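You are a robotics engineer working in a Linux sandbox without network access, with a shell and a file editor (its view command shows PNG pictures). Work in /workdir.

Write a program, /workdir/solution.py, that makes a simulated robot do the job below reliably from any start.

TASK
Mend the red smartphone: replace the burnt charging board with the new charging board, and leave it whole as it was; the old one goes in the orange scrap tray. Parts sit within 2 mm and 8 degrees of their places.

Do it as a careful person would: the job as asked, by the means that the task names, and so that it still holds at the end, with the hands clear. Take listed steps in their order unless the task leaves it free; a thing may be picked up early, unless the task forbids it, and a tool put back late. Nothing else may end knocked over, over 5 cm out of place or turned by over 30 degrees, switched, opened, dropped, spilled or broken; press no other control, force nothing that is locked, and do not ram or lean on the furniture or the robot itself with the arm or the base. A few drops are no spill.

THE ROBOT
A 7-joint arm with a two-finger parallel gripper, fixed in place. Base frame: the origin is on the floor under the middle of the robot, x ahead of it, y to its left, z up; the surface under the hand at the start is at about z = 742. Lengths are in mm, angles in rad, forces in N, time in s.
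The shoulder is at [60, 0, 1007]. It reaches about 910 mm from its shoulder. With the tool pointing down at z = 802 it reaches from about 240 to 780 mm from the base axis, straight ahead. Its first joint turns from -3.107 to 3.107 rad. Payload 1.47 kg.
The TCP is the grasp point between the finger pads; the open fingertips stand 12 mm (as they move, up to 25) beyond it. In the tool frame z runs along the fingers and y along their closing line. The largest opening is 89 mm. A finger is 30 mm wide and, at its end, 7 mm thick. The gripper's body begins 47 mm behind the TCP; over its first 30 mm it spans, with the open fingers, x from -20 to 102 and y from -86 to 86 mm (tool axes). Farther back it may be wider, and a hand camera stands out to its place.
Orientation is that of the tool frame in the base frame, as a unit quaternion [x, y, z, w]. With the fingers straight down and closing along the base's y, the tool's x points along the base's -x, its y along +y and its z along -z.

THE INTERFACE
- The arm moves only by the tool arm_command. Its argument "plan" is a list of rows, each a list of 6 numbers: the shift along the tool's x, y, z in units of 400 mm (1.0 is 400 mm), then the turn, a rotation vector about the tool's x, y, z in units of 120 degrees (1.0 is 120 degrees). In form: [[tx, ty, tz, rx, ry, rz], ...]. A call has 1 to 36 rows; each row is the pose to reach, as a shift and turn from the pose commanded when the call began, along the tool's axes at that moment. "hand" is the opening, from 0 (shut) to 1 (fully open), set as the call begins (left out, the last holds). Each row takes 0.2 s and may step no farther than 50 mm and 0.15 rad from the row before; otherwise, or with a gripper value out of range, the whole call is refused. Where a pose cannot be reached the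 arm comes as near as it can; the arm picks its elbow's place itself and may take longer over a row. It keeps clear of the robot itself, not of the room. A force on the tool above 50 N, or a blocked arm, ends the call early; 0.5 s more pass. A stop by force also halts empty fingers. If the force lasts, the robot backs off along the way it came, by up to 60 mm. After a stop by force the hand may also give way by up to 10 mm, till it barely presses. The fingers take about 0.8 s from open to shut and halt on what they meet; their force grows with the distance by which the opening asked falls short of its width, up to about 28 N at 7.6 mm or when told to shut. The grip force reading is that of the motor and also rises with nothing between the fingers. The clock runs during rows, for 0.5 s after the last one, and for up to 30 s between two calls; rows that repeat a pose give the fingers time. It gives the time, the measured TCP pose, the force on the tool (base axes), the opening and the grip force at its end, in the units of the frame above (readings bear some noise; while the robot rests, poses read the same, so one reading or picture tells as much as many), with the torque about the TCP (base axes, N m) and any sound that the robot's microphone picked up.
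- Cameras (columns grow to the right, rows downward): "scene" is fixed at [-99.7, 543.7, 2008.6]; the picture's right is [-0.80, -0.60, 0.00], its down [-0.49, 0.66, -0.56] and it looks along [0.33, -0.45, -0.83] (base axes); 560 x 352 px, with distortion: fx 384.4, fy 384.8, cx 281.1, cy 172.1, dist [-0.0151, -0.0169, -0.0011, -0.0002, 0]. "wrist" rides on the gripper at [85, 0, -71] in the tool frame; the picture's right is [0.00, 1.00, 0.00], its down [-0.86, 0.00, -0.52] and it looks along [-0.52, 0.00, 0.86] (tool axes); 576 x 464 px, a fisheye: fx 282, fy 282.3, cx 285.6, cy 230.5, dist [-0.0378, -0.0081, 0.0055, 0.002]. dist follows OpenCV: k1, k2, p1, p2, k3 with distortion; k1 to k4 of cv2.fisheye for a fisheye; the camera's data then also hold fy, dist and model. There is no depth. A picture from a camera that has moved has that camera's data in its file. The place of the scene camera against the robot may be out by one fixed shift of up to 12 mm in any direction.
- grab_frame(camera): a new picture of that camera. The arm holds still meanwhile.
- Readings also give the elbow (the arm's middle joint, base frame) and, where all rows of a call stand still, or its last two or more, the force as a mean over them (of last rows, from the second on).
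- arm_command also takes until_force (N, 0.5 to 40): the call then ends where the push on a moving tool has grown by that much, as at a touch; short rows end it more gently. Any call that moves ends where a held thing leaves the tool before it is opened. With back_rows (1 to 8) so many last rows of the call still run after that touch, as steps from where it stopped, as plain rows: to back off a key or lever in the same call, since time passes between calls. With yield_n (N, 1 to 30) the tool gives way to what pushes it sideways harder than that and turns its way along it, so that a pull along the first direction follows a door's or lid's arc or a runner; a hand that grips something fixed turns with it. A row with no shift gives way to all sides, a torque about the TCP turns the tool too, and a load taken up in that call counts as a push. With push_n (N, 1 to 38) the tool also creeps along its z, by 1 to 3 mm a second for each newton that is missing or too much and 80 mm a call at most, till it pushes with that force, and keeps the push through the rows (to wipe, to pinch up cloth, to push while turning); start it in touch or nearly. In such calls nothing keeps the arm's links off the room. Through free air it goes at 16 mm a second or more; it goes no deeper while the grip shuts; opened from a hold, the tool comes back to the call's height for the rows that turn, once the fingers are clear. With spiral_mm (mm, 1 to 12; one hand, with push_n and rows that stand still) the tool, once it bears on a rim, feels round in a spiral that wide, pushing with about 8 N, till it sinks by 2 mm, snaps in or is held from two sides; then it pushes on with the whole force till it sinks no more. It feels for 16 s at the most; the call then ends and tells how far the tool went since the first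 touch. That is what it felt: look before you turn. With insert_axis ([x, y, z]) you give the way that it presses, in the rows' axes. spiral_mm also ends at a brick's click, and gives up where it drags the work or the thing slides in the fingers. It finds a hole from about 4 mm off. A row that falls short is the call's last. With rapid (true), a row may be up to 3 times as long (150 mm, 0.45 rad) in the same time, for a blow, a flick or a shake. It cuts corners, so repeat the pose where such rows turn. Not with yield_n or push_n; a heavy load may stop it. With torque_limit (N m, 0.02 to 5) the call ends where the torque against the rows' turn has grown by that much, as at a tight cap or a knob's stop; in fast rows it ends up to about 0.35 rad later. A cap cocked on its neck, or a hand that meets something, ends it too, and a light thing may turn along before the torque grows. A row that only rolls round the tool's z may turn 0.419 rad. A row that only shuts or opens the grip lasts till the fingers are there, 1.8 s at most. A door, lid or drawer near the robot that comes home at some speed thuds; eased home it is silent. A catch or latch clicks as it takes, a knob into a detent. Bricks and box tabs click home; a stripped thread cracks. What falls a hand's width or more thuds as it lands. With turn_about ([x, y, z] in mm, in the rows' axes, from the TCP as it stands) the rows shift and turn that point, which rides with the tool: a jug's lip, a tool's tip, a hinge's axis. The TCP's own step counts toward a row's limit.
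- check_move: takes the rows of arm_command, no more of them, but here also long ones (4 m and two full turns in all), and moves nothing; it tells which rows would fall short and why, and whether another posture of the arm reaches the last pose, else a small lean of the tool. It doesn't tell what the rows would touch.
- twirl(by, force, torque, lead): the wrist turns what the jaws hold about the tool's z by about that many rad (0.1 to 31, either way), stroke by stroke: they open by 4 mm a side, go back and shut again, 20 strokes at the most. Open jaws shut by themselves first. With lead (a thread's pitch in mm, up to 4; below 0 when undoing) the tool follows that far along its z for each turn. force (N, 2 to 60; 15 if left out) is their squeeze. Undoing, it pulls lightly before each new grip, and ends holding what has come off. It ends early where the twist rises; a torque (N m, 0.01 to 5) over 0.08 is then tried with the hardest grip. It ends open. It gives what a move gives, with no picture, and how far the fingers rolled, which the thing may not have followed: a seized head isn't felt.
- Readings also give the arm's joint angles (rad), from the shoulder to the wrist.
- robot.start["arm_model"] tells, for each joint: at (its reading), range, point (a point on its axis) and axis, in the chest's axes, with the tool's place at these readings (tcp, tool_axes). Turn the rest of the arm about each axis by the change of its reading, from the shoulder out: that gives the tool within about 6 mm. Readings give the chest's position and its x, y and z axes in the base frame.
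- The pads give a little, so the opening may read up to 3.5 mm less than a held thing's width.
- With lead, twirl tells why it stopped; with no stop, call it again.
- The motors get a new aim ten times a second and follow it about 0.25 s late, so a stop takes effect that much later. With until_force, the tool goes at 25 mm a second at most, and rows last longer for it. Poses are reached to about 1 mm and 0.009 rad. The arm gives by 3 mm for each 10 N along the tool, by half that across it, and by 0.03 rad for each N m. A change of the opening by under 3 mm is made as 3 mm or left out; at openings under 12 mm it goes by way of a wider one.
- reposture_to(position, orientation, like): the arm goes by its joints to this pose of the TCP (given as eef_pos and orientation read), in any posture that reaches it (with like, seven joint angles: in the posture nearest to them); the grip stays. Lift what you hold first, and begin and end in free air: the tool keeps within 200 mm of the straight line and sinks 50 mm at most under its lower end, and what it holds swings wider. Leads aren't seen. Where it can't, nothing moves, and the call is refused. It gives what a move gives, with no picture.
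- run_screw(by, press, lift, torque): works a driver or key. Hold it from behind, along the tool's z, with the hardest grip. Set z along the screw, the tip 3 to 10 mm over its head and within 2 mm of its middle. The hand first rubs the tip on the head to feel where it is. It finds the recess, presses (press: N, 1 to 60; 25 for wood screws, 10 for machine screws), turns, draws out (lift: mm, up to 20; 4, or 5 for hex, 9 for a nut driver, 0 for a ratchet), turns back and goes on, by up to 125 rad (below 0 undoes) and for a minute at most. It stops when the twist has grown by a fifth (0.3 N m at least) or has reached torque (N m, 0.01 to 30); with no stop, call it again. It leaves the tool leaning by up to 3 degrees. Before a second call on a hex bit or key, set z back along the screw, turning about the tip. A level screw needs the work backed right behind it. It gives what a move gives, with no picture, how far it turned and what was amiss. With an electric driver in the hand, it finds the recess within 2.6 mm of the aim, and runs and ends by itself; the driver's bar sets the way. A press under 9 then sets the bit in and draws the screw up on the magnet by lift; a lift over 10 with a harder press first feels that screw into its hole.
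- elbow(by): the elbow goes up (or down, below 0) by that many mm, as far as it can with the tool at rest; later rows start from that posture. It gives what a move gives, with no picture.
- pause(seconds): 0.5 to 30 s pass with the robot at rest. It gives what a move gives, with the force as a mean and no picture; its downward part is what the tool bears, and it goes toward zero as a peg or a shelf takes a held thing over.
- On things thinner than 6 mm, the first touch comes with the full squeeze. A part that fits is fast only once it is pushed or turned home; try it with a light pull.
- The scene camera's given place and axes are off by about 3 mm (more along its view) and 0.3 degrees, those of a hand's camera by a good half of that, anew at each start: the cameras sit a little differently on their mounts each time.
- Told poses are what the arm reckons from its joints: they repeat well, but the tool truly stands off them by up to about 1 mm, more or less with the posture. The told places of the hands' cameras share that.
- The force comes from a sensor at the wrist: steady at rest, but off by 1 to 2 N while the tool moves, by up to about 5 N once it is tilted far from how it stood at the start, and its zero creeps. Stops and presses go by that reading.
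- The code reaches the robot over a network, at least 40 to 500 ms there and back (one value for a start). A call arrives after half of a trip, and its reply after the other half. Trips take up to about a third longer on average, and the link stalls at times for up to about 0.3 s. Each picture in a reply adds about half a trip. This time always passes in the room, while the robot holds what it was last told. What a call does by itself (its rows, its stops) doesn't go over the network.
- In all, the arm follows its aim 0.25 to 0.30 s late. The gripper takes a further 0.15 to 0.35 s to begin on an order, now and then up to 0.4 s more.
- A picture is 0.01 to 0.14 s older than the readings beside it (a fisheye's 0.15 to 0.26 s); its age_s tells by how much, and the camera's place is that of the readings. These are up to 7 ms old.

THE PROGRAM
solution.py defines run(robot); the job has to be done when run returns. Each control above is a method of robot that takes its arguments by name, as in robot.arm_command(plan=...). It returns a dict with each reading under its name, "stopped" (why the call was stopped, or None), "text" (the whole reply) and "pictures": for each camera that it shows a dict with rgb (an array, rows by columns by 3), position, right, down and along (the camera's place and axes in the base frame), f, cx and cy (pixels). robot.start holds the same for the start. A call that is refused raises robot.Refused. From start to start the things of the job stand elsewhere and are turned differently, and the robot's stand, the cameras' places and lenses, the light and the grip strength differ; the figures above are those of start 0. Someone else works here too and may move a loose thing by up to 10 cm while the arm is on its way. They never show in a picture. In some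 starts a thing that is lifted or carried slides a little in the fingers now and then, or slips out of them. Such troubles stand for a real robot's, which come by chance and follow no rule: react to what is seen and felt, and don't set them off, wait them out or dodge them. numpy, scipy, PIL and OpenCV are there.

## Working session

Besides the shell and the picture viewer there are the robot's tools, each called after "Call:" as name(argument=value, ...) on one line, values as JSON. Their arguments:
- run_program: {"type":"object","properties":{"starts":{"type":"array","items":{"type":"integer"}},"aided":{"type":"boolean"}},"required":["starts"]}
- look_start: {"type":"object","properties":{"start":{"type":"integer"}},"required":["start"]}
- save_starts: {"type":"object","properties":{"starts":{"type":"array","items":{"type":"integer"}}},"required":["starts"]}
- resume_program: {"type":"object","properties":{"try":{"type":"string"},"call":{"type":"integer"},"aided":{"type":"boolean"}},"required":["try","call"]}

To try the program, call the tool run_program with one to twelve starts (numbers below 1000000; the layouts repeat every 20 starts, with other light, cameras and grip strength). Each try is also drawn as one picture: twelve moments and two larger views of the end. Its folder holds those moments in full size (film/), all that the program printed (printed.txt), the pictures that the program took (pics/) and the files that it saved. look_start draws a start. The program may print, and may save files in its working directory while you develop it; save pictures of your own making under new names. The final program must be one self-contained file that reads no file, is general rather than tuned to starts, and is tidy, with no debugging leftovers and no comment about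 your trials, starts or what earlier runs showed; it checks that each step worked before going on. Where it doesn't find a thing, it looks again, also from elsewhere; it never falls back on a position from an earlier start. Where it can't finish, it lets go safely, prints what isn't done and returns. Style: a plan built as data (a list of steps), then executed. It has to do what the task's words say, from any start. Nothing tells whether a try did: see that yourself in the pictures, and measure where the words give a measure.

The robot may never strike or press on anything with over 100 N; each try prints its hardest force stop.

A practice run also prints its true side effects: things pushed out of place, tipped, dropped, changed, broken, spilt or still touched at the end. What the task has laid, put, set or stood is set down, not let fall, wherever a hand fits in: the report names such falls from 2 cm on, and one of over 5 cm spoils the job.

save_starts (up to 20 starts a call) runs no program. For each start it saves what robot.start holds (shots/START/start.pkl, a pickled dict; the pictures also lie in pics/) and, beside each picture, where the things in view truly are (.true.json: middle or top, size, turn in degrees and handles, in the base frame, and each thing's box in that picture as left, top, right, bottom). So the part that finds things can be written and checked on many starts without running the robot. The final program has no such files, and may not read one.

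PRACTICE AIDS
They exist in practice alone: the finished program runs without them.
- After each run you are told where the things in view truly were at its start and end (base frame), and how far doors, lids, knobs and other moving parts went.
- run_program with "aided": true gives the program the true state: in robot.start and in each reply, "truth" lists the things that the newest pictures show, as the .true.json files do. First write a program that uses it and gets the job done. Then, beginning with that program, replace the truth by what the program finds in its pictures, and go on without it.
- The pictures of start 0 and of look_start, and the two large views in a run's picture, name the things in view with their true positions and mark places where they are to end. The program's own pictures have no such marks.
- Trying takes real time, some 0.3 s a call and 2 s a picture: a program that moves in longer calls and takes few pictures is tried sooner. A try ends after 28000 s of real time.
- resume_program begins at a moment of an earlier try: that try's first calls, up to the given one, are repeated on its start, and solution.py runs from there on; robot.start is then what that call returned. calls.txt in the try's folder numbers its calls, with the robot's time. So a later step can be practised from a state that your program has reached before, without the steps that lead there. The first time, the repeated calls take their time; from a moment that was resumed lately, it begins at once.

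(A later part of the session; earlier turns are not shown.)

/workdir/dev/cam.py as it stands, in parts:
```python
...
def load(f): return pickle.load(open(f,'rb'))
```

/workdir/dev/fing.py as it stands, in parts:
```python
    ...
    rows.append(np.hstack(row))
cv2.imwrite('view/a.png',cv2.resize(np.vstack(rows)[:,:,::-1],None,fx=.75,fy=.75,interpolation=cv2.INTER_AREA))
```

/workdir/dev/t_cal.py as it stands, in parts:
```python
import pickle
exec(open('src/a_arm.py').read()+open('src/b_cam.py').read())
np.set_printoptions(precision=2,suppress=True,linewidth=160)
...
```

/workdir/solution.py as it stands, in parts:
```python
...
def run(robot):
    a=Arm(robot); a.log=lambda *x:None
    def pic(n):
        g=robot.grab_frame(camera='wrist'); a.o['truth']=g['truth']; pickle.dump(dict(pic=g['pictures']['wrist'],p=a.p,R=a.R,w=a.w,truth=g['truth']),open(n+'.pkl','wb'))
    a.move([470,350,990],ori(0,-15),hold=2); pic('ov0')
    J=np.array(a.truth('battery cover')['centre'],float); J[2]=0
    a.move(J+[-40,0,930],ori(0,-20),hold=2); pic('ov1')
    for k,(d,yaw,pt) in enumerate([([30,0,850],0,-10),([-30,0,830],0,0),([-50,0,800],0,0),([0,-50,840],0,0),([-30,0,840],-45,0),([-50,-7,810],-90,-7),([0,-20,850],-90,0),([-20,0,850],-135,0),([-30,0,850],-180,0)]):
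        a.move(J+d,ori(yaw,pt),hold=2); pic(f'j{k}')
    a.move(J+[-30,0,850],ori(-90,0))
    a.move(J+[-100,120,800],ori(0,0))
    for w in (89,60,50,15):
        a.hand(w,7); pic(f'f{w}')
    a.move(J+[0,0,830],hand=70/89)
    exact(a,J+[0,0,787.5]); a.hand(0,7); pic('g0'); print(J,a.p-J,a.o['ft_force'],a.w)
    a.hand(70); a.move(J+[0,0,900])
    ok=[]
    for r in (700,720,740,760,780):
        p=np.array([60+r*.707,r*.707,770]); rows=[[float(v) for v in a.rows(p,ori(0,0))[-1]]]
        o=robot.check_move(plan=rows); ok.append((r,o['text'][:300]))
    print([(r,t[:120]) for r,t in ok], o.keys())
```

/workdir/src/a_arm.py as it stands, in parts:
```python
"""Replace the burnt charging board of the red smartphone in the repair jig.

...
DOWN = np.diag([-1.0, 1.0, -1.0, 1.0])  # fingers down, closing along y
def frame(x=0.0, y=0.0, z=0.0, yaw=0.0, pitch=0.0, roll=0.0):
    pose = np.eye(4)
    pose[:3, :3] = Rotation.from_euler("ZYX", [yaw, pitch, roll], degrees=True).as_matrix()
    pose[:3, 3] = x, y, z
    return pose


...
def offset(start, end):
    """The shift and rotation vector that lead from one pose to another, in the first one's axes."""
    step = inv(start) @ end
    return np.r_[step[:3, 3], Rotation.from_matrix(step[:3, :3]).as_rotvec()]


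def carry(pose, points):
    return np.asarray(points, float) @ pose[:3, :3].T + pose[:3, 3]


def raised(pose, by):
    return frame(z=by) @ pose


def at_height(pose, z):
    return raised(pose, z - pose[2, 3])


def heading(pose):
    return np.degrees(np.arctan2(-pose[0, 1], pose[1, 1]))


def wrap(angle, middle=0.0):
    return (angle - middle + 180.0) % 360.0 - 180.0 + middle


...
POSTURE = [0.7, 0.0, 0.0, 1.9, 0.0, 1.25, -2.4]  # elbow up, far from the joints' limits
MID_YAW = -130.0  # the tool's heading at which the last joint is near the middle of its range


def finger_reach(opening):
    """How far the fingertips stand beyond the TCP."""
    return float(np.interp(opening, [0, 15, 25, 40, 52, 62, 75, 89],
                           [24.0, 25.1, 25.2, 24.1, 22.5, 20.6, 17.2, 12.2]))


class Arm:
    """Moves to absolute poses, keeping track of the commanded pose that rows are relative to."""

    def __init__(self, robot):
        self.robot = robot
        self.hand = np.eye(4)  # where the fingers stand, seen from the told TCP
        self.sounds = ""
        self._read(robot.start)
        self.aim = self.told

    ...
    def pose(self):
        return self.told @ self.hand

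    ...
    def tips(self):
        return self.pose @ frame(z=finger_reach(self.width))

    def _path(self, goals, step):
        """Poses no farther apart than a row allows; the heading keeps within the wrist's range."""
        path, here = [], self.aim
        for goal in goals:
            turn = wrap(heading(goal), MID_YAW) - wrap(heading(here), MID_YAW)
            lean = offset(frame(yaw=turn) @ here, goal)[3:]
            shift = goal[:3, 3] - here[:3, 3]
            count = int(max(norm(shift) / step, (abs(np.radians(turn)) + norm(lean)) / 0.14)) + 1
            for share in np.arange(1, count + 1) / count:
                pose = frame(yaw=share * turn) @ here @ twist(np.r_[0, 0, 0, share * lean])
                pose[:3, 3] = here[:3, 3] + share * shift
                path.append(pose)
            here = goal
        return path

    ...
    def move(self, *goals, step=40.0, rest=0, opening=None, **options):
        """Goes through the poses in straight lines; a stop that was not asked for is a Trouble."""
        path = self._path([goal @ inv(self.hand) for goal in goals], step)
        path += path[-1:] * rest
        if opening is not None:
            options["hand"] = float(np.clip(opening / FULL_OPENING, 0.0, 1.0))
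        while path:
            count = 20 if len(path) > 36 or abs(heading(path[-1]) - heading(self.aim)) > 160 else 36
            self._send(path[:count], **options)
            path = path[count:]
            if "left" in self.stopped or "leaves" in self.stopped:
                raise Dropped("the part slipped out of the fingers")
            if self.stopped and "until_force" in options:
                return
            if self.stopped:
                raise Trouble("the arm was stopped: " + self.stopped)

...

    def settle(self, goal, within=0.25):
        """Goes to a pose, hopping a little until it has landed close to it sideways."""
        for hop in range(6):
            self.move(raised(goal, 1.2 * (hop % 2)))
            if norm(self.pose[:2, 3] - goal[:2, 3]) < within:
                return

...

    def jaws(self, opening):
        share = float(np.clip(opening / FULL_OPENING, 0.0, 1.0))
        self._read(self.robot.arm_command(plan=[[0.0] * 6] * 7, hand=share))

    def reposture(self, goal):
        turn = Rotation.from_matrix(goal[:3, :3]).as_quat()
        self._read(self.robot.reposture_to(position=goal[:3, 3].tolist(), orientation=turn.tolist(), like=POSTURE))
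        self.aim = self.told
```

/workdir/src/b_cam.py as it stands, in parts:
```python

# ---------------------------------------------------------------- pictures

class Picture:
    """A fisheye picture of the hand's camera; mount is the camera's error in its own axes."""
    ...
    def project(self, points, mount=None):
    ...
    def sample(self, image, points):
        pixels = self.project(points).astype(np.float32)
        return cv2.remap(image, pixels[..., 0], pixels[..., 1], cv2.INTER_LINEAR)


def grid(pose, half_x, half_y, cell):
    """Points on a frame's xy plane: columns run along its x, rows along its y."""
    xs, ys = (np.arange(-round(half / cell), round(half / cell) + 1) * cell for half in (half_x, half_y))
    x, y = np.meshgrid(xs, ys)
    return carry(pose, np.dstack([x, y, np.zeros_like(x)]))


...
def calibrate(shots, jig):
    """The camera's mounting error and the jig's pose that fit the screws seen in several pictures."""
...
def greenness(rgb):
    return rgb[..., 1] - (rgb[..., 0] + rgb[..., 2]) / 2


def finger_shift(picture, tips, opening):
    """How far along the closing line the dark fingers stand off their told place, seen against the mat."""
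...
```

```bash
cd /workdir
python3 - <<'E'
s=open('src/a_arm.py').read()
s=s.replace('''MID_YAW = -130.0  # the tool's heading at which the last joint is near the middle of its range
''','''SHOULDER = np.array([60.0, 0.0])
REACH = 712.0  # from the shoulder, with the fingers down
''')
s=s.replace('''class Arm:
''','''def bearing(pose):
    x, y = pose[:2, 3] - SHOULDER
    return np.degrees(np.arctan2(y, x))


def wrist_turn(pose):
    """The last joint's angle in the working posture, with the sign of the heading."""
    return wrap(heading(pose) - bearing(pose) + 180.0)


def reachable(pose):
    wrist = carry(pose, (0, 0, -150))
    return norm(wrist[:2] - SHOULDER) < REACH and abs(wrist_turn(pose)) < 169


class Arm:
''')
s=s.replace("turn = wrap(heading(goal), MID_YAW) - wrap(heading(here), MID_YAW)","turn = wrist_turn(goal) + bearing(goal) - wrist_turn(here) - bearing(here)")
s=s.replace('''            count = 20 if len(path) > 36 or abs(heading(path[-1]) - heading(self.aim)) > 160 else 36
''','''            turned = [abs(wrist_turn(pose) - wrist_turn(self.aim)) for pose in path[:36]]
            count = int(np.sum(np.maximum.accumulate(turned) < 120))
''')
a=s.index("    def settle"); b=s.index("    def jaws")
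s=s[:a]+'''    def settle(self, goal, sideways=0.5, upright=0.3):
        """Goes to a pose, and hops up and back until it has landed close to it."""
        self.move(goal, step=4)
        for _ in range(5):
            miss = self.pose[:3, 3] - goal[:3, 3]
            if norm(miss[:2]) < sideways and abs(miss[2]) < upright:
                return
            self.move(raised(goal, 2.0), goal)

    def touch(self, lowest):
        """Sinks until it bears lightly on something, down to that height of the TCP; tells whether it does."""
        idle = self.force[2]
        while self.goal[2, 3] > lowest + 0.3:
            self.move(at_height(self.goal, lowest), step=1.5, until_force=2.5)
            if self.stopped:
                self.move(raised(self.goal, -1.3), rest=2)
                if self.force[2] - idle > 1.5:
                    return True
        return False

'''+s[b:]
s=s.replace('''def wrap(angle, middle=0.0):
    return (angle - middle + 180.0) % 360.0 - 180.0 + middle''','''def wrap(angle):
    return (angle + 180.0) % 360.0 - 180.0''')
open('src/a_arm.py','w').write(s)
E
cat > dev/aid1.py <<'E'


import pickle
np.set_printoptions(precision=2,suppress=True,linewidth=200)
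@dataclass
class Part:
    name: str
    seat: tuple
    size: tuple
    grip: np.ndarray
    span: float
    opening: float
    snaps: bool = False
    pose: np.ndarray = None
    held: np.ndarray = None
    def tool(self, pose): return pose @ self.grip @ DOWN @ frame(z=-finger_reach(self.span))
def parts():
    return dict(cover=Part('battery cover',(0,0,23),(126,60,8),frame(z=1.5),60,70,True),
     bottom=Part('bottom cover',(-46.6,0,25),(24,54.7,5),frame(z=0.6),54.7,63,True),
     battery=Part('used battery',(-12,0,23.3),(66,50,5),frame(x=4,z=1.9),50,58),
     speaker=Part('ringer speaker',(-49.3,-7,25),(15,19,3.6),frame(0,5.9,1.7,yaw=-90,pitch=7),14.8,22,True),
     burnt=Part('burnt charging board',(-49.2,0,23.3),(17,50,5),frame(z=1.9),50,58),
     new=Part('new charging board',(-49.2,0,23.3),(17,50,5),frame(z=1.9),50,54))
class Job:
    def __init__(s,robot):
        s.robot=robot; s.arm=Arm(robot); s.mount=np.zeros(6); s.T={}; s.n=0; s.P=parts(); s.jig=None; s.shots=[]
        for t in robot.start.get('truth',[]): s.T[t['name']]=t
    def look(s,tag,pose=None):
        if pose is not None: s.arm.move(pose,rest=1)
        g=s.robot.grab_frame(camera='wrist'); d=g['pictures']['wrist']
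        for t in g['truth']: s.T[t['name']]=t
        s.n+=1
        pickle.dump(dict(pic=d,pose=s.arm.pose,w=s.arm.width,truth=g['truth'],mount=s.mount,jig=s.jig,hand=s.arm.hand,P={k:(p.pose,p.held) for k,p in s.P.items()}),open(f'{s.n:02d}_{tag}.pkl','wb'))
        return d
    def tr(s,p):
        t=s.T[p.name]; return (np.array(t['centre'])-s.jig[:3,3]).round(1),t['yaw']+90,t['tilt']
    def true(s,p):
        t=s.T[p.name]; return frame(t['centre'][0],t['centre'][1],s.jig[2,3],t['yaw']+90)
    def survey(s):
        a=s.arm
        a.reposture(frame(440,340,1010,pitch=15)@DOWN)
        s.shots.append(s.look('ov0'))
        c=s.T['battery cover']['centre']; J=frame(c[0]+1,c[1]-1,742)
        s.shots.append(s.look('ov1',J@frame(-70,0,200,pitch=10)@DOWN))
        cal=[s.look('cal',J@frame(-70,0,68)@DOWN)]
        a.move(J@frame(-20,0,65)@DOWN,opening=15,rest=4)
        ok=a.touch(J[2,3]+45); J[2,3]=a.tips[2,3]-31; print('top',ok,a.tips[2,3].round(2),a.force,a.width)
        a.move(raised(a.goal,40),opening=89)
        for x,y,z,yaw in [(-10,0,108,0),(-50,0,70,-90),(-10,-20,108,-90),(-30,0,108,-180)]:
            cal.append(s.look('cal',J@frame(x,y,z,yaw)@DOWN))
        s.mount,s.jig=calibrate(cal,J); s.shots+=cal
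        # fingers
        spot=s.free_spot(40,40,0,[])
        a.move(raised(spot,100)@DOWN); a.move(spot@frame(-35,0,65)@DOWN,opening=15,rest=4)
        sh=finger_shift(Picture(s.look('fing'),s.mount),a.tips,a.width); a.hand=frame(y=sh)
        print('cal',s.mount[:3],s.mount[3:]*100,s.jig[:3,3],heading(s.jig).round(2),round(sh,2))
    def free_spot(s,hx,hy,yaw,others):
        cell=2.; pts=grid(s.jig,210,270,cell); free=np.zeros(pts.shape[:2],bool)
        for d in s.shots:
            p=Picture(d,s.mount); im=p.sample(p.rgb,pts); free|=greenness(im)>0.22*im[...,1]+3
        free=np.uint8(free)
        for q in s.P.values():
            if q.pose is not None:
                c=carry(inv(s.jig)@q.pose,np.array([[1,1,0],[1,-1,0],[-1,-1,0],[-1,1,0]])*np.array(q.size)/2)[:,:2]
                cv2.fillConvexPoly(free,np.int32((c+[210,270])/cell),0)
        free[:int((270-160)/cell),int((210+30)/cell):]=0
        room=cv2.erode(free,np.ones((int(hy)+1,int(hx)+1),np.uint8),borderValue=0)
        clear=cv2.distanceTransform(room,cv2.DIST_L2,5)*cell
        cost=norm(pts-carry(s.jig,(-40,0,0)),axis=-1)-6*np.minimum(clear,26)
        for k in np.argsort(cost,axis=None):
            i,j=np.unravel_index(k,cost.shape)
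            if clear[i,j]>8 and reachable(frame(*pts[i,j],yaw)@DOWN): return frame(*pts[i,j])
    def over(s,goal,opening=None):
        a=s.arm; z=s.jig[2,3]+66
        a.move(at_height(a.goal,max(z,a.goal[2,3])),at_height(goal,z),opening=opening)
    def seatpose(s,p): return s.jig@frame(*p.seat)
    def remove(s,p):
        a=s.arm; goal=p.tool(s.seatpose(p))
        a.move(raised(a.goal,0.1),opening=p.opening)
        s.over(goal); s.look('in_'+p.key)
        a.move(raised(goal,8))
        if p.key=='speaker':
            a.touch(goal[2,3]-2); print(' fence',(a.pose[2,3]-goal[2,3]).round(2)); a.move(raised(a.goal,1.0))
        else: a.settle(goal)
        e0=a.pose[:3,3]-goal[:3,3]
        a.jaws(0); p.held=inv(a.pose)@s.seatpose(p); s.look('grip_'+p.key)
        print(p.key,'grip',e0,a.pose[:3,3]-goal[:3,3],'w',a.width,'F',a.force)
        a.sounds=''
        a.move(raised(a.goal,20),step=1.5,rest=1); s.look('up_'+p.key)
        print('  pulled',a.sounds,'w',a.width,'F',a.force,s.tr(p),((a.pose@p.held)[:3,3]-s.jig[:3,3]+[0,0,p.size[2]/2]))
    def put(s,p,pose):
        a=s.arm; goal=pose@inv(p.held)
        s.over(goal); s.look('carry_'+p.key)
        a.move(raised(goal,5)); ok=a.touch(goal[2,3]-3); dz=a.pose[2,3]-goal[2,3]
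        a.move(raised(a.goal,1.0)); p.pose=at_height(a.pose@p.held,pose[2,3]); s.look('down_'+p.key)
        a.jaws(p.span+7); a.move(raised(a.goal,35),rest=1); s.look('left_'+p.key); p.held=None
        print('  put',ok,dz.round(2),p.pose[:3,3]-s.jig[:3,3],s.tr(p))
    def park(s,p):
        yaw=heading(p.grip); hx,hy=(max(p.size[0]/2,15),p.opening/2+8) if yaw==0 else (p.opening/2+8,21)
        s.put(p,s.free_spot(hx,hy,yaw,[]))
    def scrap(s,p):
        t=s.T['orange scrap tray']; s.look('tray',raised(frame(t['top'][0]-30,t['top'][1],s.jig[2,3]+80),0)@DOWN); t=s.T['orange scrap tray']
        yaw=(t['yaw']+90+170)%180-170
        s.put(p,frame(t['top'][0],t['top'][1],s.jig[2,3]+4,yaw))
    def pick(s,p):
        a=s.arm
        for k in range(2):
            goal=p.tool(p.pose)
            if not reachable(goal): goal=goal@frame(yaw=180)
            a.move(raised(a.goal,0.1),opening=p.opening); s.over(goal); s.look('find_'+p.key)
            t=s.true(p)
            if norm(t[:2,3]-p.pose[:2,3])<1.2 and abs(wrap(heading(t)-heading(p.pose)))<2: break
            print('  MOVED',t[:2,3]-p.pose[:2,3],s.tr(p)); p.pose=t
        low=goal[2,3]-p.grip[2,3]+finger_reach(p.span)-finger_reach(a.width)+(1.83 if p.key=='speaker' else 0)
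        a.move(at_height(goal,low+9),rest=1); s.look('near_'+p.key); ok=a.touch(low-3); dz=a.pose[2,3]-low
        p.pose=raised(p.pose,dz); goal=raised(goal,dz)
        if p.key=='speaker': a.move(raised(a.goal,1.0))
        else: a.settle(goal)
        a.jaws(0); p.held=inv(a.pose)@p.pose; s.look('pick_'+p.key)
        a.move(raised(a.goal,25),rest=1); s.look('held_'+p.key)
        print(p.key,'pick',ok,dz.round(2),'w',a.width,offset(inv(p.tool(np.eye(4))),p.held)[:3],s.tr(p)); p.pose=None
    def insert(s,p):
        a=s.arm; goal=s.seatpose(p)@inv(p.held)
        s.over(goal); a.settle(raised(goal,8)); s.look('hover_'+p.key); a.sounds=''; idle=a.force.copy()
        def rep(tag): print('  ',tag,a.pose[:3,3]-goal[:3,3],a.force-idle,a.sounds)
        a.move(raised(goal,-1.2),step=1.5,rest=2); rep('down')
        for r in (0.9,1.6):
            if a.pose[2,3]-goal[2,3]<0.5: break
            g=raised(goal,-1.2)
            a.move(*[frame(r*np.cos(t),r*np.sin(t))@g for t in np.arange(9)*np.pi/4],g,rest=2); rep(f'wig{r}')
        if p.snaps:
            while 'snap' not in a.sounds and a.force[2]-idle[2]<32 and a.goal[2,3]>goal[2,3]-20:
                a.move(raised(a.goal,-2),rest=2); rep('push')
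            a.move(raised(goal,-0.5),step=3)
        a.jaws(p.span+6); s.over(p.tool(s.seatpose(p))); s.look('set_'+p.key); print('  set',s.tr(p)); p.held=None
def run(robot):
    s=Job(robot); P=s.P
    for k,p in P.items(): p.key=k
    s.survey(); P['new'].pose=s.true(P['new'])
    for k in ('cover','bottom','battery','speaker'): s.remove(P[k]); s.park(P[k])
    s.remove(P['burnt']); s.scrap(P['burnt'])
    for k in ('new','speaker','battery','bottom','cover'): s.pick(P[k]); s.insert(P[k])
    s.arm.move(raised(s.arm.goal,80))
E
cat src/a_arm.py src/b_cam.py dev/aid1.py > solution.py; python3 -c "import solution"
```

```text
(no output)
```

Call:
run_program(starts=[3], aided=true)

```text
start 3: the program crashed; ended at 253 s after 184 calls; force stops 0; side effects: none; picture: runs/021_start3/film.png
truly, at the start (base frame, mm): new charging board middle [594.0, 182.0, 744.0], turned -122.0 degrees; battery cover middle [520.0, 300.0, 769.0], turned -90.0 degrees; orange scrap tray top [415.0, 182.0, 746.0], turned -90.0 degrees; scrap tray middle [415.0, 182.0, 752.0], turned -90.0 degrees; black plug middle [446.0, 44.0, 748.0], turned 0.0 degrees; yellow plug middle [398.0, 44.0, 748.0], turned 0.0 degrees; white plug middle [494.0, 42.0, 746.0], turned 0.0 degrees; red plug middle [350.0, 44.0, 748.0], turned 0.0 degrees
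truly, at the end (base frame, mm): new charging board middle [471.0, 300.0, 768.0], turned -90.0 degrees; used battery middle [408.0, 486.0, 744.0], turned -90.0 degrees; ringer speaker middle [470.0, 294.0, 770.0], turned -85.0 degrees; bottom cover middle [404.0, 300.0, 744.0], turned -90.0 degrees; battery cover middle [388.0, 394.0, 746.0], turned -90.0 degrees; orange scrap tray top [415.0, 182.0, 746.0], turned -90.0 degrees; scrap tray middle [415.0, 182.0, 752.0], turned -90.0 degrees; leaflet middle [828.0, 334.0, 873.0], turned -82.0 degrees
.8,   1.4,  44.9]), 0.0, 0) [-11.7    0.52  45.1 ]
  put True -0.1 [-111.2   186.62    0.  ] (array([-111.8,  187.4,    1.9]), 0.0, 0)
 fence -0.6
speaker grip [ 0.01  0.5  -0.6 ] [-1.69  0.59 -0.2 ] w 14.8 F [-3.11 -0.18  1.99]
  pulled heard: pop w 14.8 F [-0.1  0.1  0. ] (array([-47.8,  -5.6,  45.9]), 0.0, 0) [-47.45  -7.43  46.19]
  put True 0.6 [-25.49 -79.97   0.  ] (array([-25.8, -78.6,   1.9]), 1.0, 0)
burnt grip [ 0.18 -0.14  0.23] [ 0.28 -0.34  0.43] w 50.0 F [-0.13  0.41  0.2 ]
  pulled  w 50.0 F [-0.1  0.3  0. ] (array([-49.8,   1.4,  45.9]), 0.0, 0) [-49.25   0.7   45.3 ]
  put True -0.3 [-103.85 -116.1     4.  ] (array([-104.8, -116.6,    5.9]), 0.0, 0)
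new pick False -1.71 w 50.0 [ 0.   -0.36 -0.45] (array([  75.2, -115.6,   26.9]), -32.0, 0)
   down [ 0.04  0.21 -1.11] [-0.73 -0.38  1.63] 
  set (array([-48.8,   1.4,  25.9]), 0.0, 0)
  MOVED [-0.32  1.41] (array([-25.8, -78.6,   1.9]), 1.0, 0)
speaker pick True -0.14 w 15.1 [ 0.16  0.52 -0.14] (array([-24.8, -78.6,  26.9]), 1.0, 0)
   down [-0.64  1.25  0.26] [-4.58  0.35  5.08] 
   push [-0.64  1.35  0.16] [-4.5  -0.01  7.87] 
   push [-0.54  1.45  0.16] [-5.84 -0.94 11.44] 
   push [-1.04  1.65 -0.64] [-7.77 -1.49 14.89] 
   push [-0.94  1.65 -0.64] [-10.    -1.59  18.28] 
   push [-0.94  1.65 -0.64] [-11.67  -2.49  22.16] 
   push [-0.94  1.75 -0.74] [-13.32  -3.4   26.05] 
   push [-0.94  1.75 -0.74] [-14.97  -4.28  29.88] 
   push [-0.94  1.75 -0.74] [-16.62  -5.2   33.75] 
Traceback (most recent call last):
  File "solution.py", line 450, in run
    for k in ('new','speaker','battery','bottom','cover'): s.pick(P[k]); s.insert(P[k])
                                                                         ~~~~~~~~^^^^^^
  File "solution.py", line 443, in insert
    a.jaws(p.span+6); s.over(p.tool(s.seatpose(p))); s.look('set_'+p.key); print('  set',s.tr(p)); p.held=None
                      ~~~~~~^^^^^^^^^^^^^^^^^^^^^^^
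  File "solution.py", line 383, in over
    a.move(at_height(a.goal,max(z,a.goal[2,3])),at_height(goal,z),opening=opening)
    ~~~~~~^^^^^^^^^^^^^^^^^^^^^^^^^^^^^^^^^^^^^^^^^^^^^^^^^^^^^^^^^^^^^^^^^^^^^^^^
  File "solution.py", line 168, in move
    raise Dropped("the part slipped out of the fingers")
<run_path>.Dropped: the part slipped out of the fingers
```

```bash
cd /workdir && head -14 runs/021_start3/printed.txt | cut -c1-200; tail -5 runs/021_start3/calls.txt; ls runs/021_start3/*.pkl | xargs -n1 basename | tr '\n' ' '; cat > dev/sheet.py <<'E'
import sys,glob,pickle,cv2,numpy as np
# usage: sheet.py run pattern... ; crops around fingers
r=sys.argv[1]; fs=[]
for p in sys.argv[2:]: fs+=sorted(glob.glob(f'runs/{r}/*{p}*.pkl'))
ims=[]
for f in fs:
    d=pickle.load(open(f,'rb')); im=d['pic']['rgb'][170:350,186:386]; im=(255*(im/255.)**0.7).astype(np.uint8)
    im=cv2.resize(im,None,fx=2,fy=2,interpolation=cv2.INTER_CUBIC); cv2.putText(im,f.split('/')[-1][:-4],(4,16),0,.55,(255,255,0),1); ims.append(im)
while len(ims)%4: ims.append(ims[0]*0)
cv2.imwrite('view/a.png',np.vstack([np.hstack(ims[i:i+4]) for i in range(0,len(ims),4)])[:,:,::-1])
E
python3 dev/sheet.py 021_start3 speaker set_new held_new
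```

```text
top True 773.1 [-0.45 -0.11  2.09] 15.1
cal [ 0.69  2.3  -2.52] [ 0.34 -0.58  0.38] [519.81 298.56 742.1 ] -0.11 -0.68
cover grip [ 0.18  0.16 -0.28] [0.09 0.36 0.02] w 59.9 F [-0.01  0.19  0.1 ]
  pulled heard: pop w 59.9 F [-0.1  0.  -0.2] (array([ 0.2,  1.4, 46.9]), 0.0, 0) [-0.  -0.3 47. ]
  put True -0.5 [-132.05   93.65    0.  ] (array([-131.8,   95.4,    3.9]), 0.0, 0)
bottom grip [-0.02 -0.24 -0.29] [ 0.38 -0.04  0.21] w 54.7 F [0.2  0.17 0.14]
  pulled heard: pop w 54.7 F [ 0.   0.  -0.1] (array([-46.8,   1.4,  46.9]), 0.0, 0) [-47.1    0.49  47.1 ]
  put True 0.0 [-115.5     0.49    0.  ] (array([-115.8,    1.4,    1.9]), 0.0, 0)
battery grip [ 0.28 -0.36 -0.16] [ 0.18 -0.06 -0.06] w 50.0 F [0.09 0.26 0.15]
  pulled  w 50.0 F [ 0.1  0.2 -0.3] (array([-11.8,   1.4,  44.9]), 0.0, 0) [-11.7    0.52  45.1 ]
  put True -0.1 [-111.2   186.62    0.  ] (array([-111.8,  187.4,    1.9]), 0.0, 0)
 fence -0.6
speaker grip [ 0.01  0.5  -0.6 ] [-1.69  0.59 -0.2 ] w 14.8 F [-3.11 -0.18  1.99]
  pulled heard: pop w 14.8 F [-0.1  0.1  0. ] (array([-47.8,  -5.6,  45.9]), 0.0, 0) [-47.45  -7.43  46.19]
180 245.1 s arm_command
181 246.5 s arm_command
182 248.6 s arm_command
183 251.2 s arm_command
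184 252.6 s arm_command
01_ov0.pkl 02_ov1.pkl 03_cal.pkl 04_cal.pkl 05_cal.pkl 06_cal.pkl 07_cal.pkl 08_fing.pkl 09_in_cover.pkl 10_grip_cover.pkl 11_up_cover.pkl 12_carry_cover.pkl 13_down_cover.pkl 14_left_cover.pkl 15_in_bottom.pkl 16_grip_bottom.pkl 17_up_bottom.pkl 18_carry_bottom.pkl 19_down_bottom.pkl 20_left_bottom.pkl 21_in_battery.pkl 22_grip_battery.pkl 23_up_battery.pkl 24_carry_battery.pkl 25_down_battery.pkl 26_left_battery.pkl 27_in_speaker.pkl 28_grip_speaker.pkl 29_up_speaker.pkl 30_carry_speaker.pkl 31_down_speaker.pkl 32_left_speaker.pkl 33_in_burnt.pkl 34_grip_burnt.pkl 35_up_burnt.pkl 36_tray.pkl 37_carry_burnt.pkl 38_down_burnt.pkl 39_left_burnt.pkl 40_find_new.pkl 41_near_new.pkl 42_pick_new.pkl 43_held_new.pkl 44_hover_new.pkl 45_set_new.pkl 46_find_speaker.pkl 47_find_speaker.pkl 48_near_speaker.pkl 49_pick_speaker.pkl 50_held_speaker.pkl 51_hover_speaker.pkl 
```

View /workdir/view/a.png

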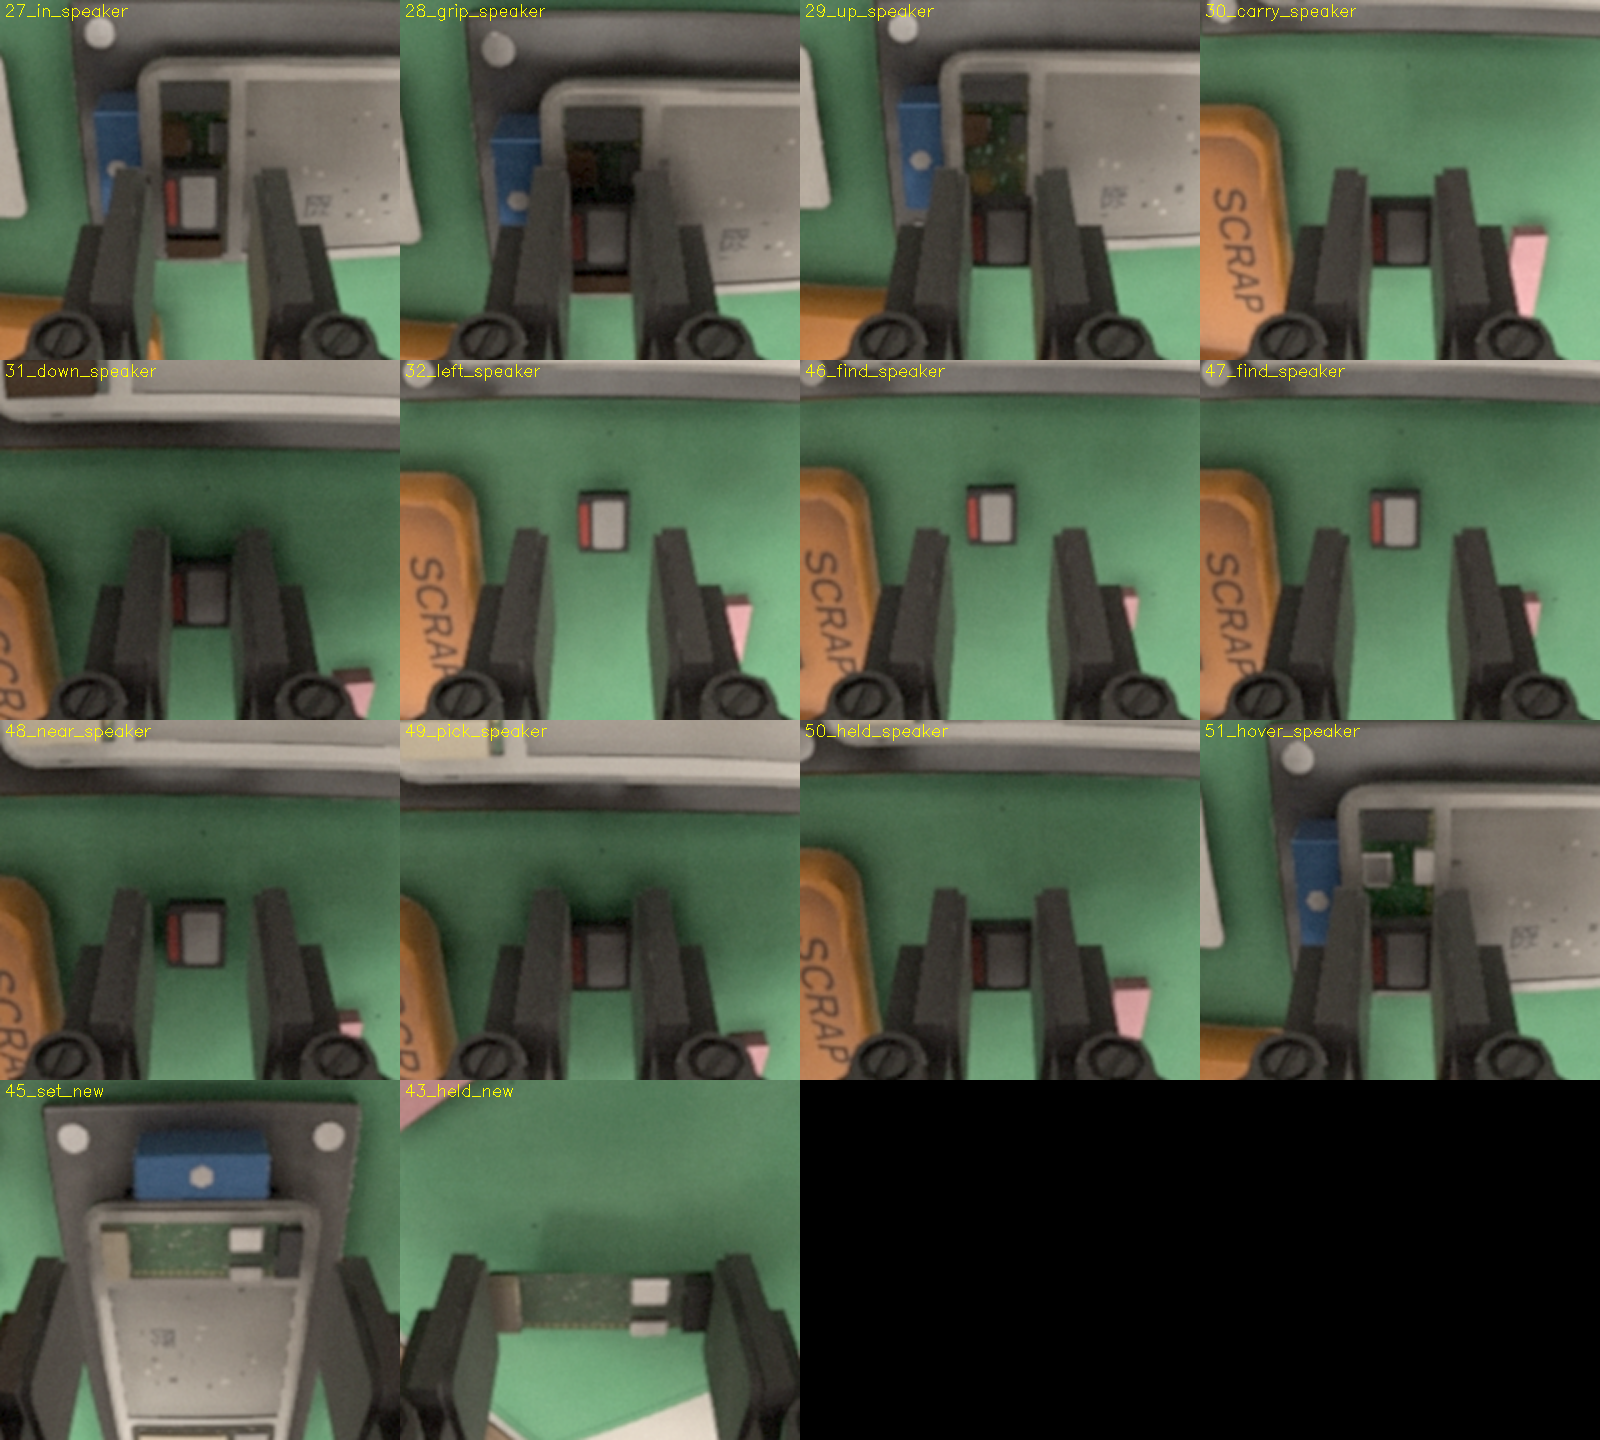

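```bash
cd /workdir
cat > dev/lib.py <<'E'
import pickle,glob,sys,os,time
exec(''.join(open(f).read() for f in sorted(glob.glob('/workdir/src/[a-c]_*.py'))))
np.set_printoptions(precision=2,suppress=True,linewidth=180)
def L(run,tag,k=0):
    fs=sorted(glob.glob(f'/workdir/runs/{run}*/*{tag}.pkl')); d=pickle.load(open(fs[k],'rb')); d['p']=Picture(d['pic'],d['mount']); return d
def rect(p,pose,hx,hy,cell=0.1,gam=0.7,tick=5,label=''):
    pts=grid(pose,hx,hy,cell); px=p.project(pts).astype(np.float32)
    im=cv2.remap(p.rgb,px[...,0],px[...,1],cv2.INTER_CUBIC); im=np.clip(im/np.percentile(im,99.5),0,1)**gam*255; im=im.astype(np.uint8).copy()
    H,W=im.shape[:2]
    for x in range(-int(hx//tick)*tick,int(hx)+1,tick):
        for y in range(-int(hy//tick)*tick,int(hy)+1,tick):
            cv2.circle(im,(int(round(x/cell))+W//2,int(round(y/cell))+H//2),2 if x*y==0 else 1,(0,255,255),-1)
    cv2.putText(im,label,(4,14),0,.45,(255,255,0),1)
    return im
def show(rows,f='/workdir/view/a.png'):
    R=[]
    for r in rows:
        h=max(i.shape[0] for i in r); R.append(np.hstack([np.pad(i,((0,h-i.shape[0]),(0,4),(0,0))) for i in r]))
    w=max(i.shape[1] for i in R); cv2.imwrite(f,np.vstack([np.pad(i,((0,4),(0,w-i.shape[1]),(0,0))) for i in R])[:,:,::-1])
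E
cat > dev/g1.py <<'E'
from lib import *
r='021'
row=[]
for t,z in (('in_speaker',28.6),('grip_speaker',28.6),('in_battery',28.6),('grip_battery',28.6)):
    d=L(r,t); row.append(rect(d['p'],d['jig']@frame(-50,-7,z),15,15,0.08,label=t))
row2=[]
for t,z in (('in_burnt',25),('set_new',25),('set_new',28),('hover_speaker',25),('up_burnt',24.7)):
    d=L(r,t); row2.append(rect(d['p'],d['jig']@frame(-50,0,z),15,32,0.1,label=t+str(z)))
show([row,row2])
E
cd dev && python3 g1.py
```

```text
(no output)
```

View /workdir/view/a.png

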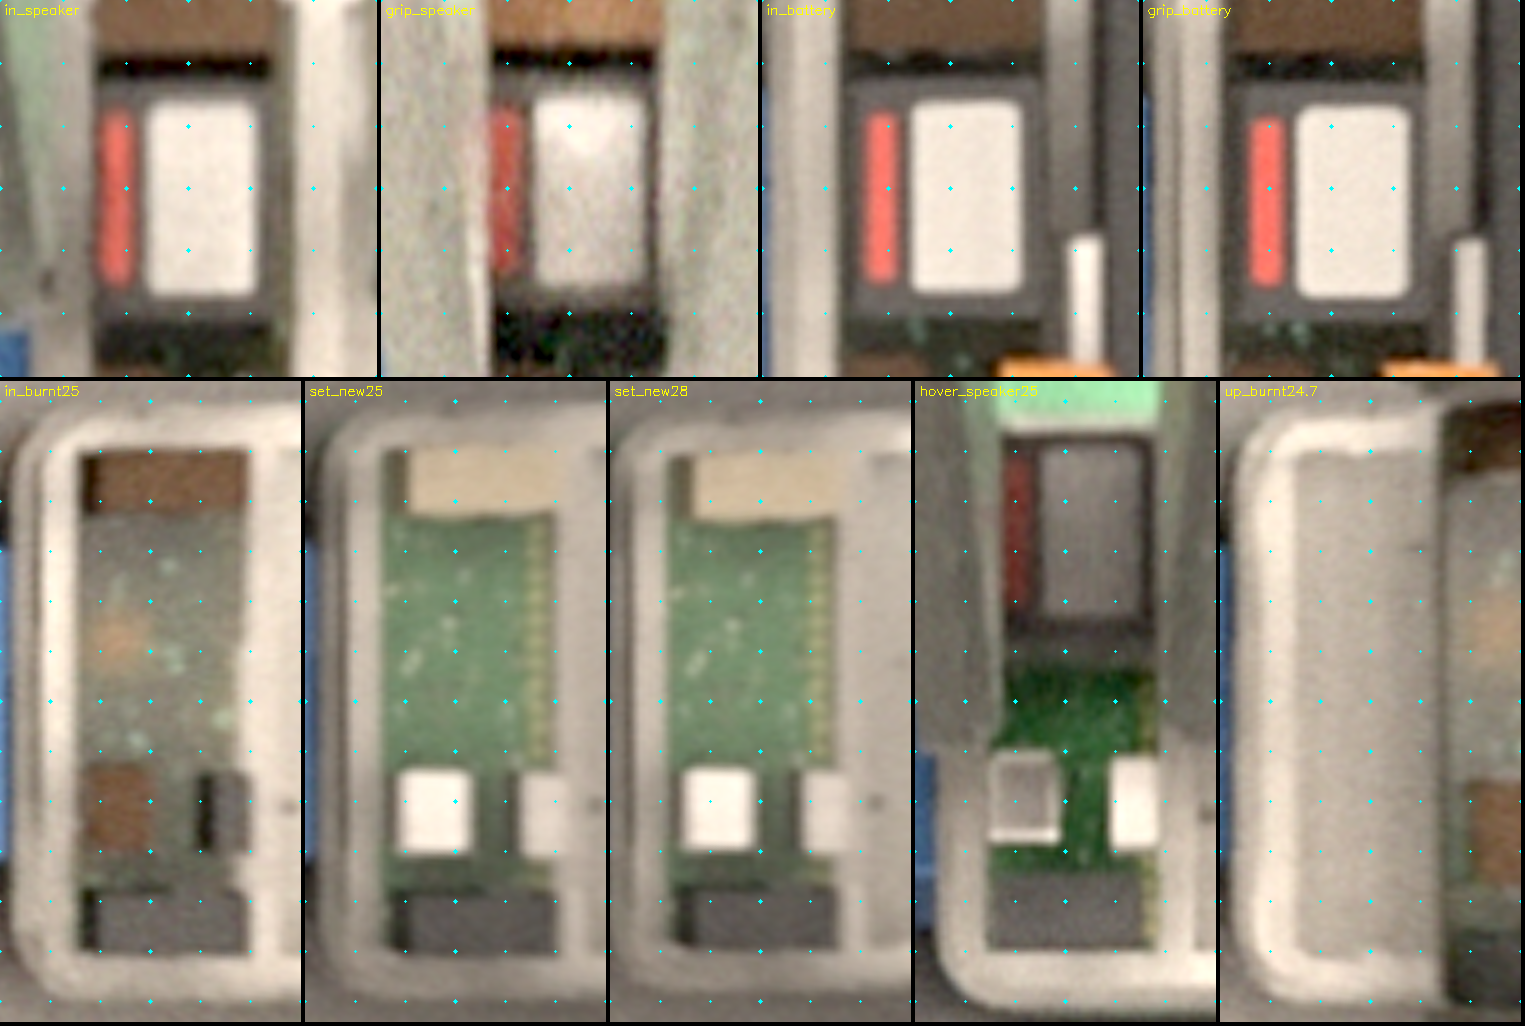

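```bash
cd /workdir && grep -n grab runs/021_start3/calls.txt | sed -n '39p;45p' ; cat > dev/mk_resume.py <<'E'
# usage: mk_resume.py RUN TAG -> prints python that restores Job state from that picture's pkl
import sys,glob,pickle,numpy as np
d=pickle.load(open(sorted(glob.glob(f'runs/{sys.argv[1]}*/*{sys.argv[2]}.pkl'))[0],'rb'))
r=lambda a:'None' if a is None else 'np.array(%s)'%np.round(a,6).tolist()
print('def restore(s):\n    s.mount=%s; s.jig=%s; s.arm.hand=%s'%(r(d['mount']),r(d['jig']),r(d['hand'])))
for k,(p,h) in d['P'].items(): print(f'    s.P[{k!r}].pose={r(p)}; s.P[{k!r}].held={r(h)}; s.P[{k!r}].key={k!r}')
E
cat > dev/x1.py <<'E'
def run(robot):
    s=Job(robot); restore(s); a=s.arm; a.jaws(89); a.move(raised(a.goal,60))
    s.P['phone']=Part('x',0,0,0,0,0); s.P['phone'].pose=s.jig@frame(-35,0,23)
    for k in ('cover','bottom','battery','speaker','new','phone'):
        c=s.P[k].pose
        for yaw in (0,-90,-180,-270):
            for dx,z in ((10,62),(85,48)):
                g=frame(*c[:3,3],yaw)@frame(dx,0,z)@DOWN
                if k=='new' and yaw in(-180,-270): g=raised(g,25) if yaw==-180 else None
                if g is not None and reachable(g): s.look(f'{k}{-yaw}_{dx}',g)
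        a.move(raised(a.goal,30))
E
(cat src/a_arm.py src/b_cam.py dev/aid1.py; python3 dev/mk_resume.py 021 left_burnt; cat dev/x1.py) > solution.py
```

```text
126:126 175.4 s grab_frame
152:152 208.5 s grab_frame
```

Call:
resume_program(try="021_start3", call=126, aided=true)

```text
start 3: the program ran to its end; ended at 339 s after 109 calls; force stops 0; side effects: none; picture: runs/022_start3/film.png
truly, at the start (base frame, mm): new charging board middle [594.0, 182.0, 744.0], turned -122.0 degrees; battery cover middle [520.0, 300.0, 769.0], turned -90.0 degrees; orange scrap tray top [415.0, 182.0, 746.0], turned -90.0 degrees; scrap tray middle [415.0, 182.0, 752.0], turned -90.0 degrees; black plug middle [446.0, 44.0, 748.0], turned 0.0 degrees; yellow plug middle [398.0, 44.0, 748.0], turned 0.0 degrees; white plug middle [494.0, 42.0, 746.0], turned 0.0 degrees; red plug middle [350.0, 44.0, 748.0], turned 0.0 degrees
truly, at the end (base frame, mm): new charging board middle [594.0, 182.0, 744.0], turned -122.0 degrees; used battery middle [408.0, 486.0, 744.0], turned -90.0 degrees; ringer speaker middle [494.0, 220.0, 744.0], turned -89.0 degrees; bottom cover middle [404.0, 300.0, 744.0], turned -90.0 degrees; battery cover middle [388.0, 394.0, 746.0], turned -90.0 degrees; burnt charging board middle [415.0, 182.0, 748.0], turned -90.0 degrees; orange scrap tray top [415.0, 182.0, 746.0], turned -90.0 degrees; scrap tray middle [415.0, 182.0, 752.0], turned -90.0 degrees; leaflet middle [828.0, 334.0, 873.0], turned -82.0 degrees
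```

```bash
cd /workdir; cat > dev/g2.py <<'E'
from lib import *
r='022'
def views(k,z,hx,hy,cell,tags):
    row=[]
    for t in tags:
        try: d=L(r,k+t)
        except IndexError: continue
        row.append(rect(d['p'],d['P'][k][0]@frame(z=z),hx,hy,cell,label=k+t))
    return row
T=['0_10','180_10','90_10','0_85','90_85']
show([views('new',5,15,31,0.1,T),views('speaker',3.6,15,15,0.1,T),views('bottom',5,15,31,0.1,T)])
E
cd dev && python3 g2.py
```

```text
(no output)
```

View /workdir/view/a.png

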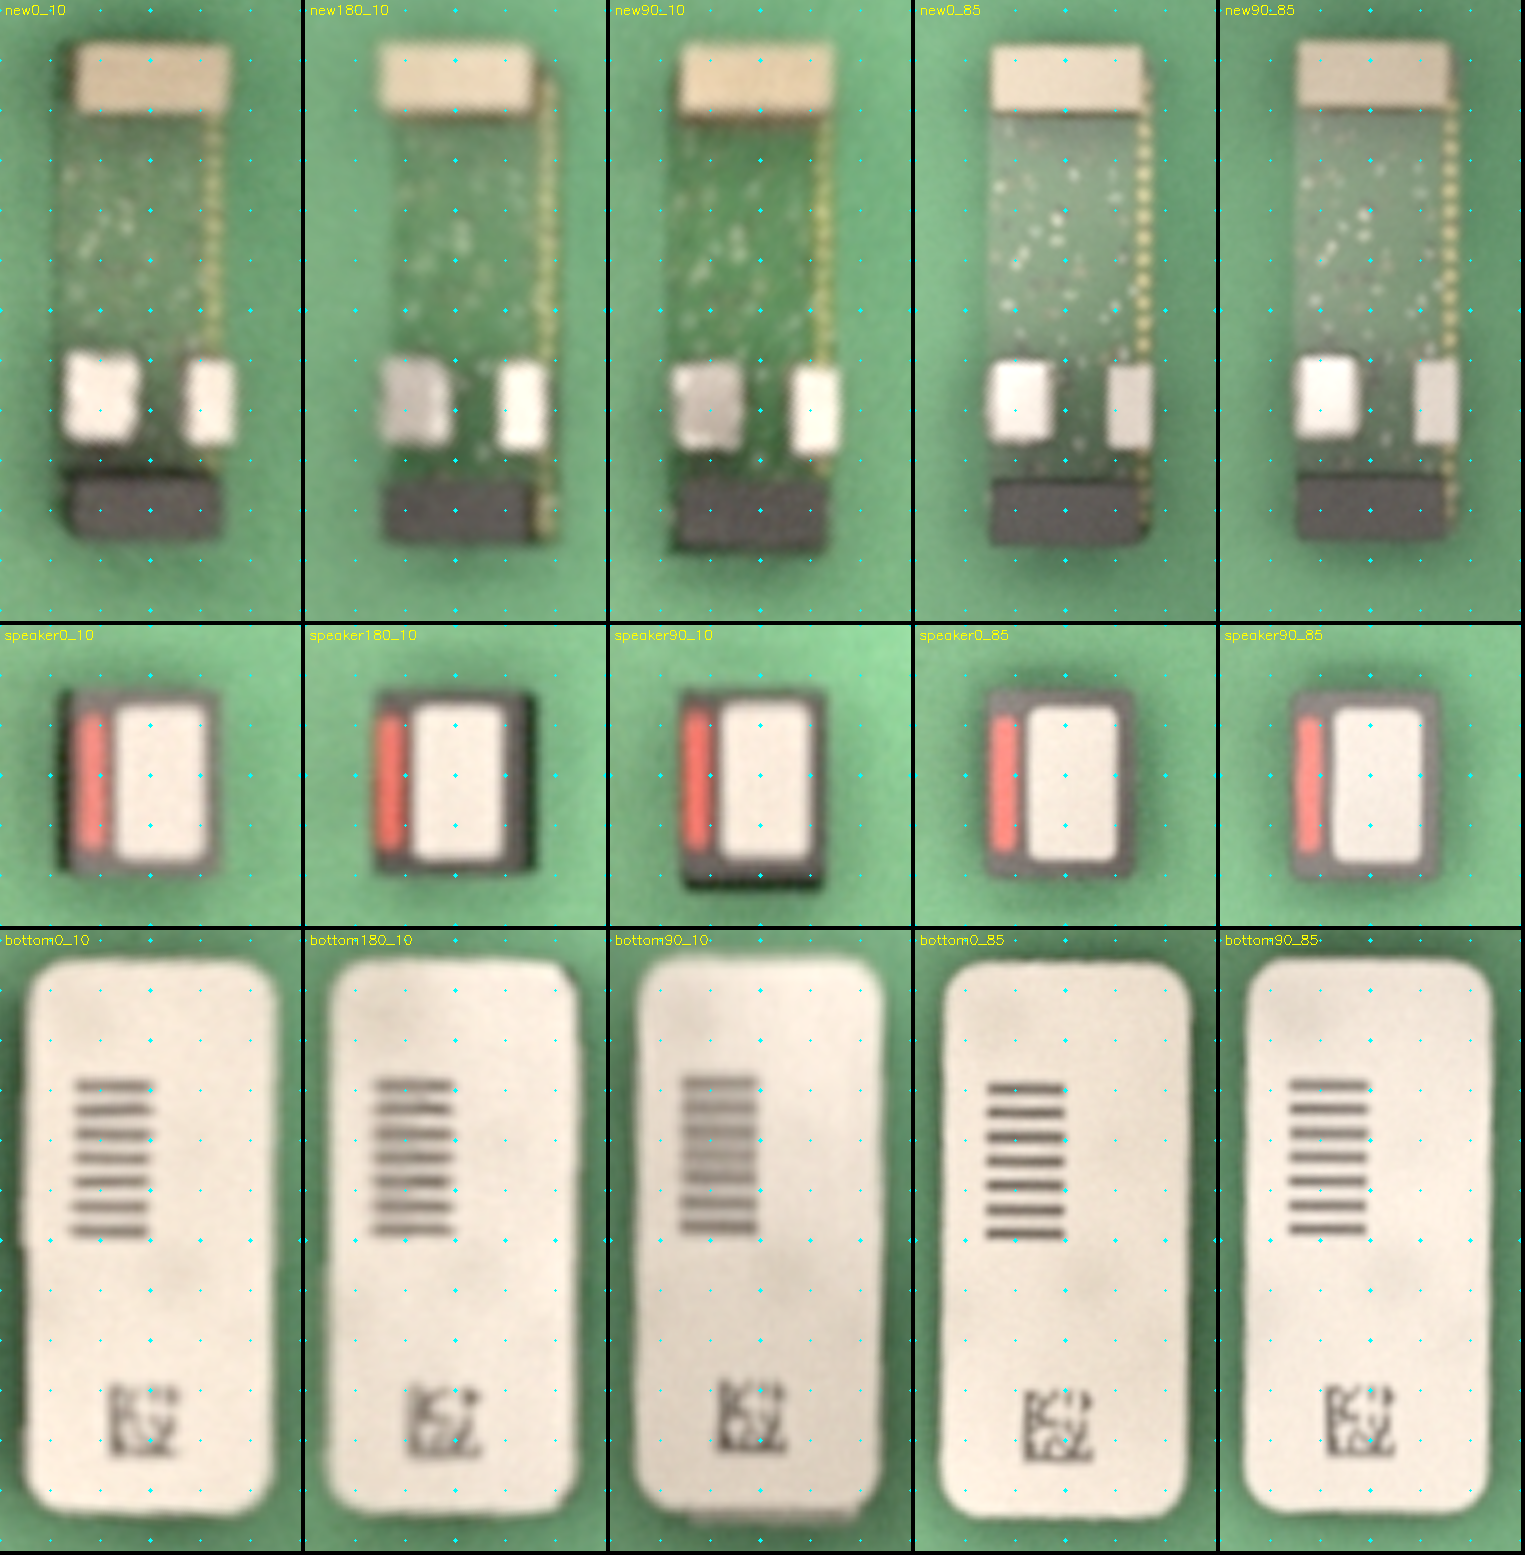

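```bash
cd /workdir/dev && cat > g3.py <<'E'
from lib import *
r='022'
def views(k,z,hx,hy,cell,tags,x=0,pose=None):
    row=[]
    for t in tags:
        try: d=L(r,k+t)
        except IndexError: continue
        row.append(rect(d['p'],(d['P'][k][0] if pose is None else d['jig']@pose)@frame(x=x,z=z),hx,hy,cell,label=k+t))
    return row
show([views('battery',4.5,38,28,0.15,['0_10','180_10','0_85']),views('cover',8,68,34,0.18,['0_10','180_10']),views('phone',24.7,38,33,0.15,['0_10','180_10','0_85'],pose=frame(-35,0,0))])
E
python3 g3.py
```

```text
(no output)
```

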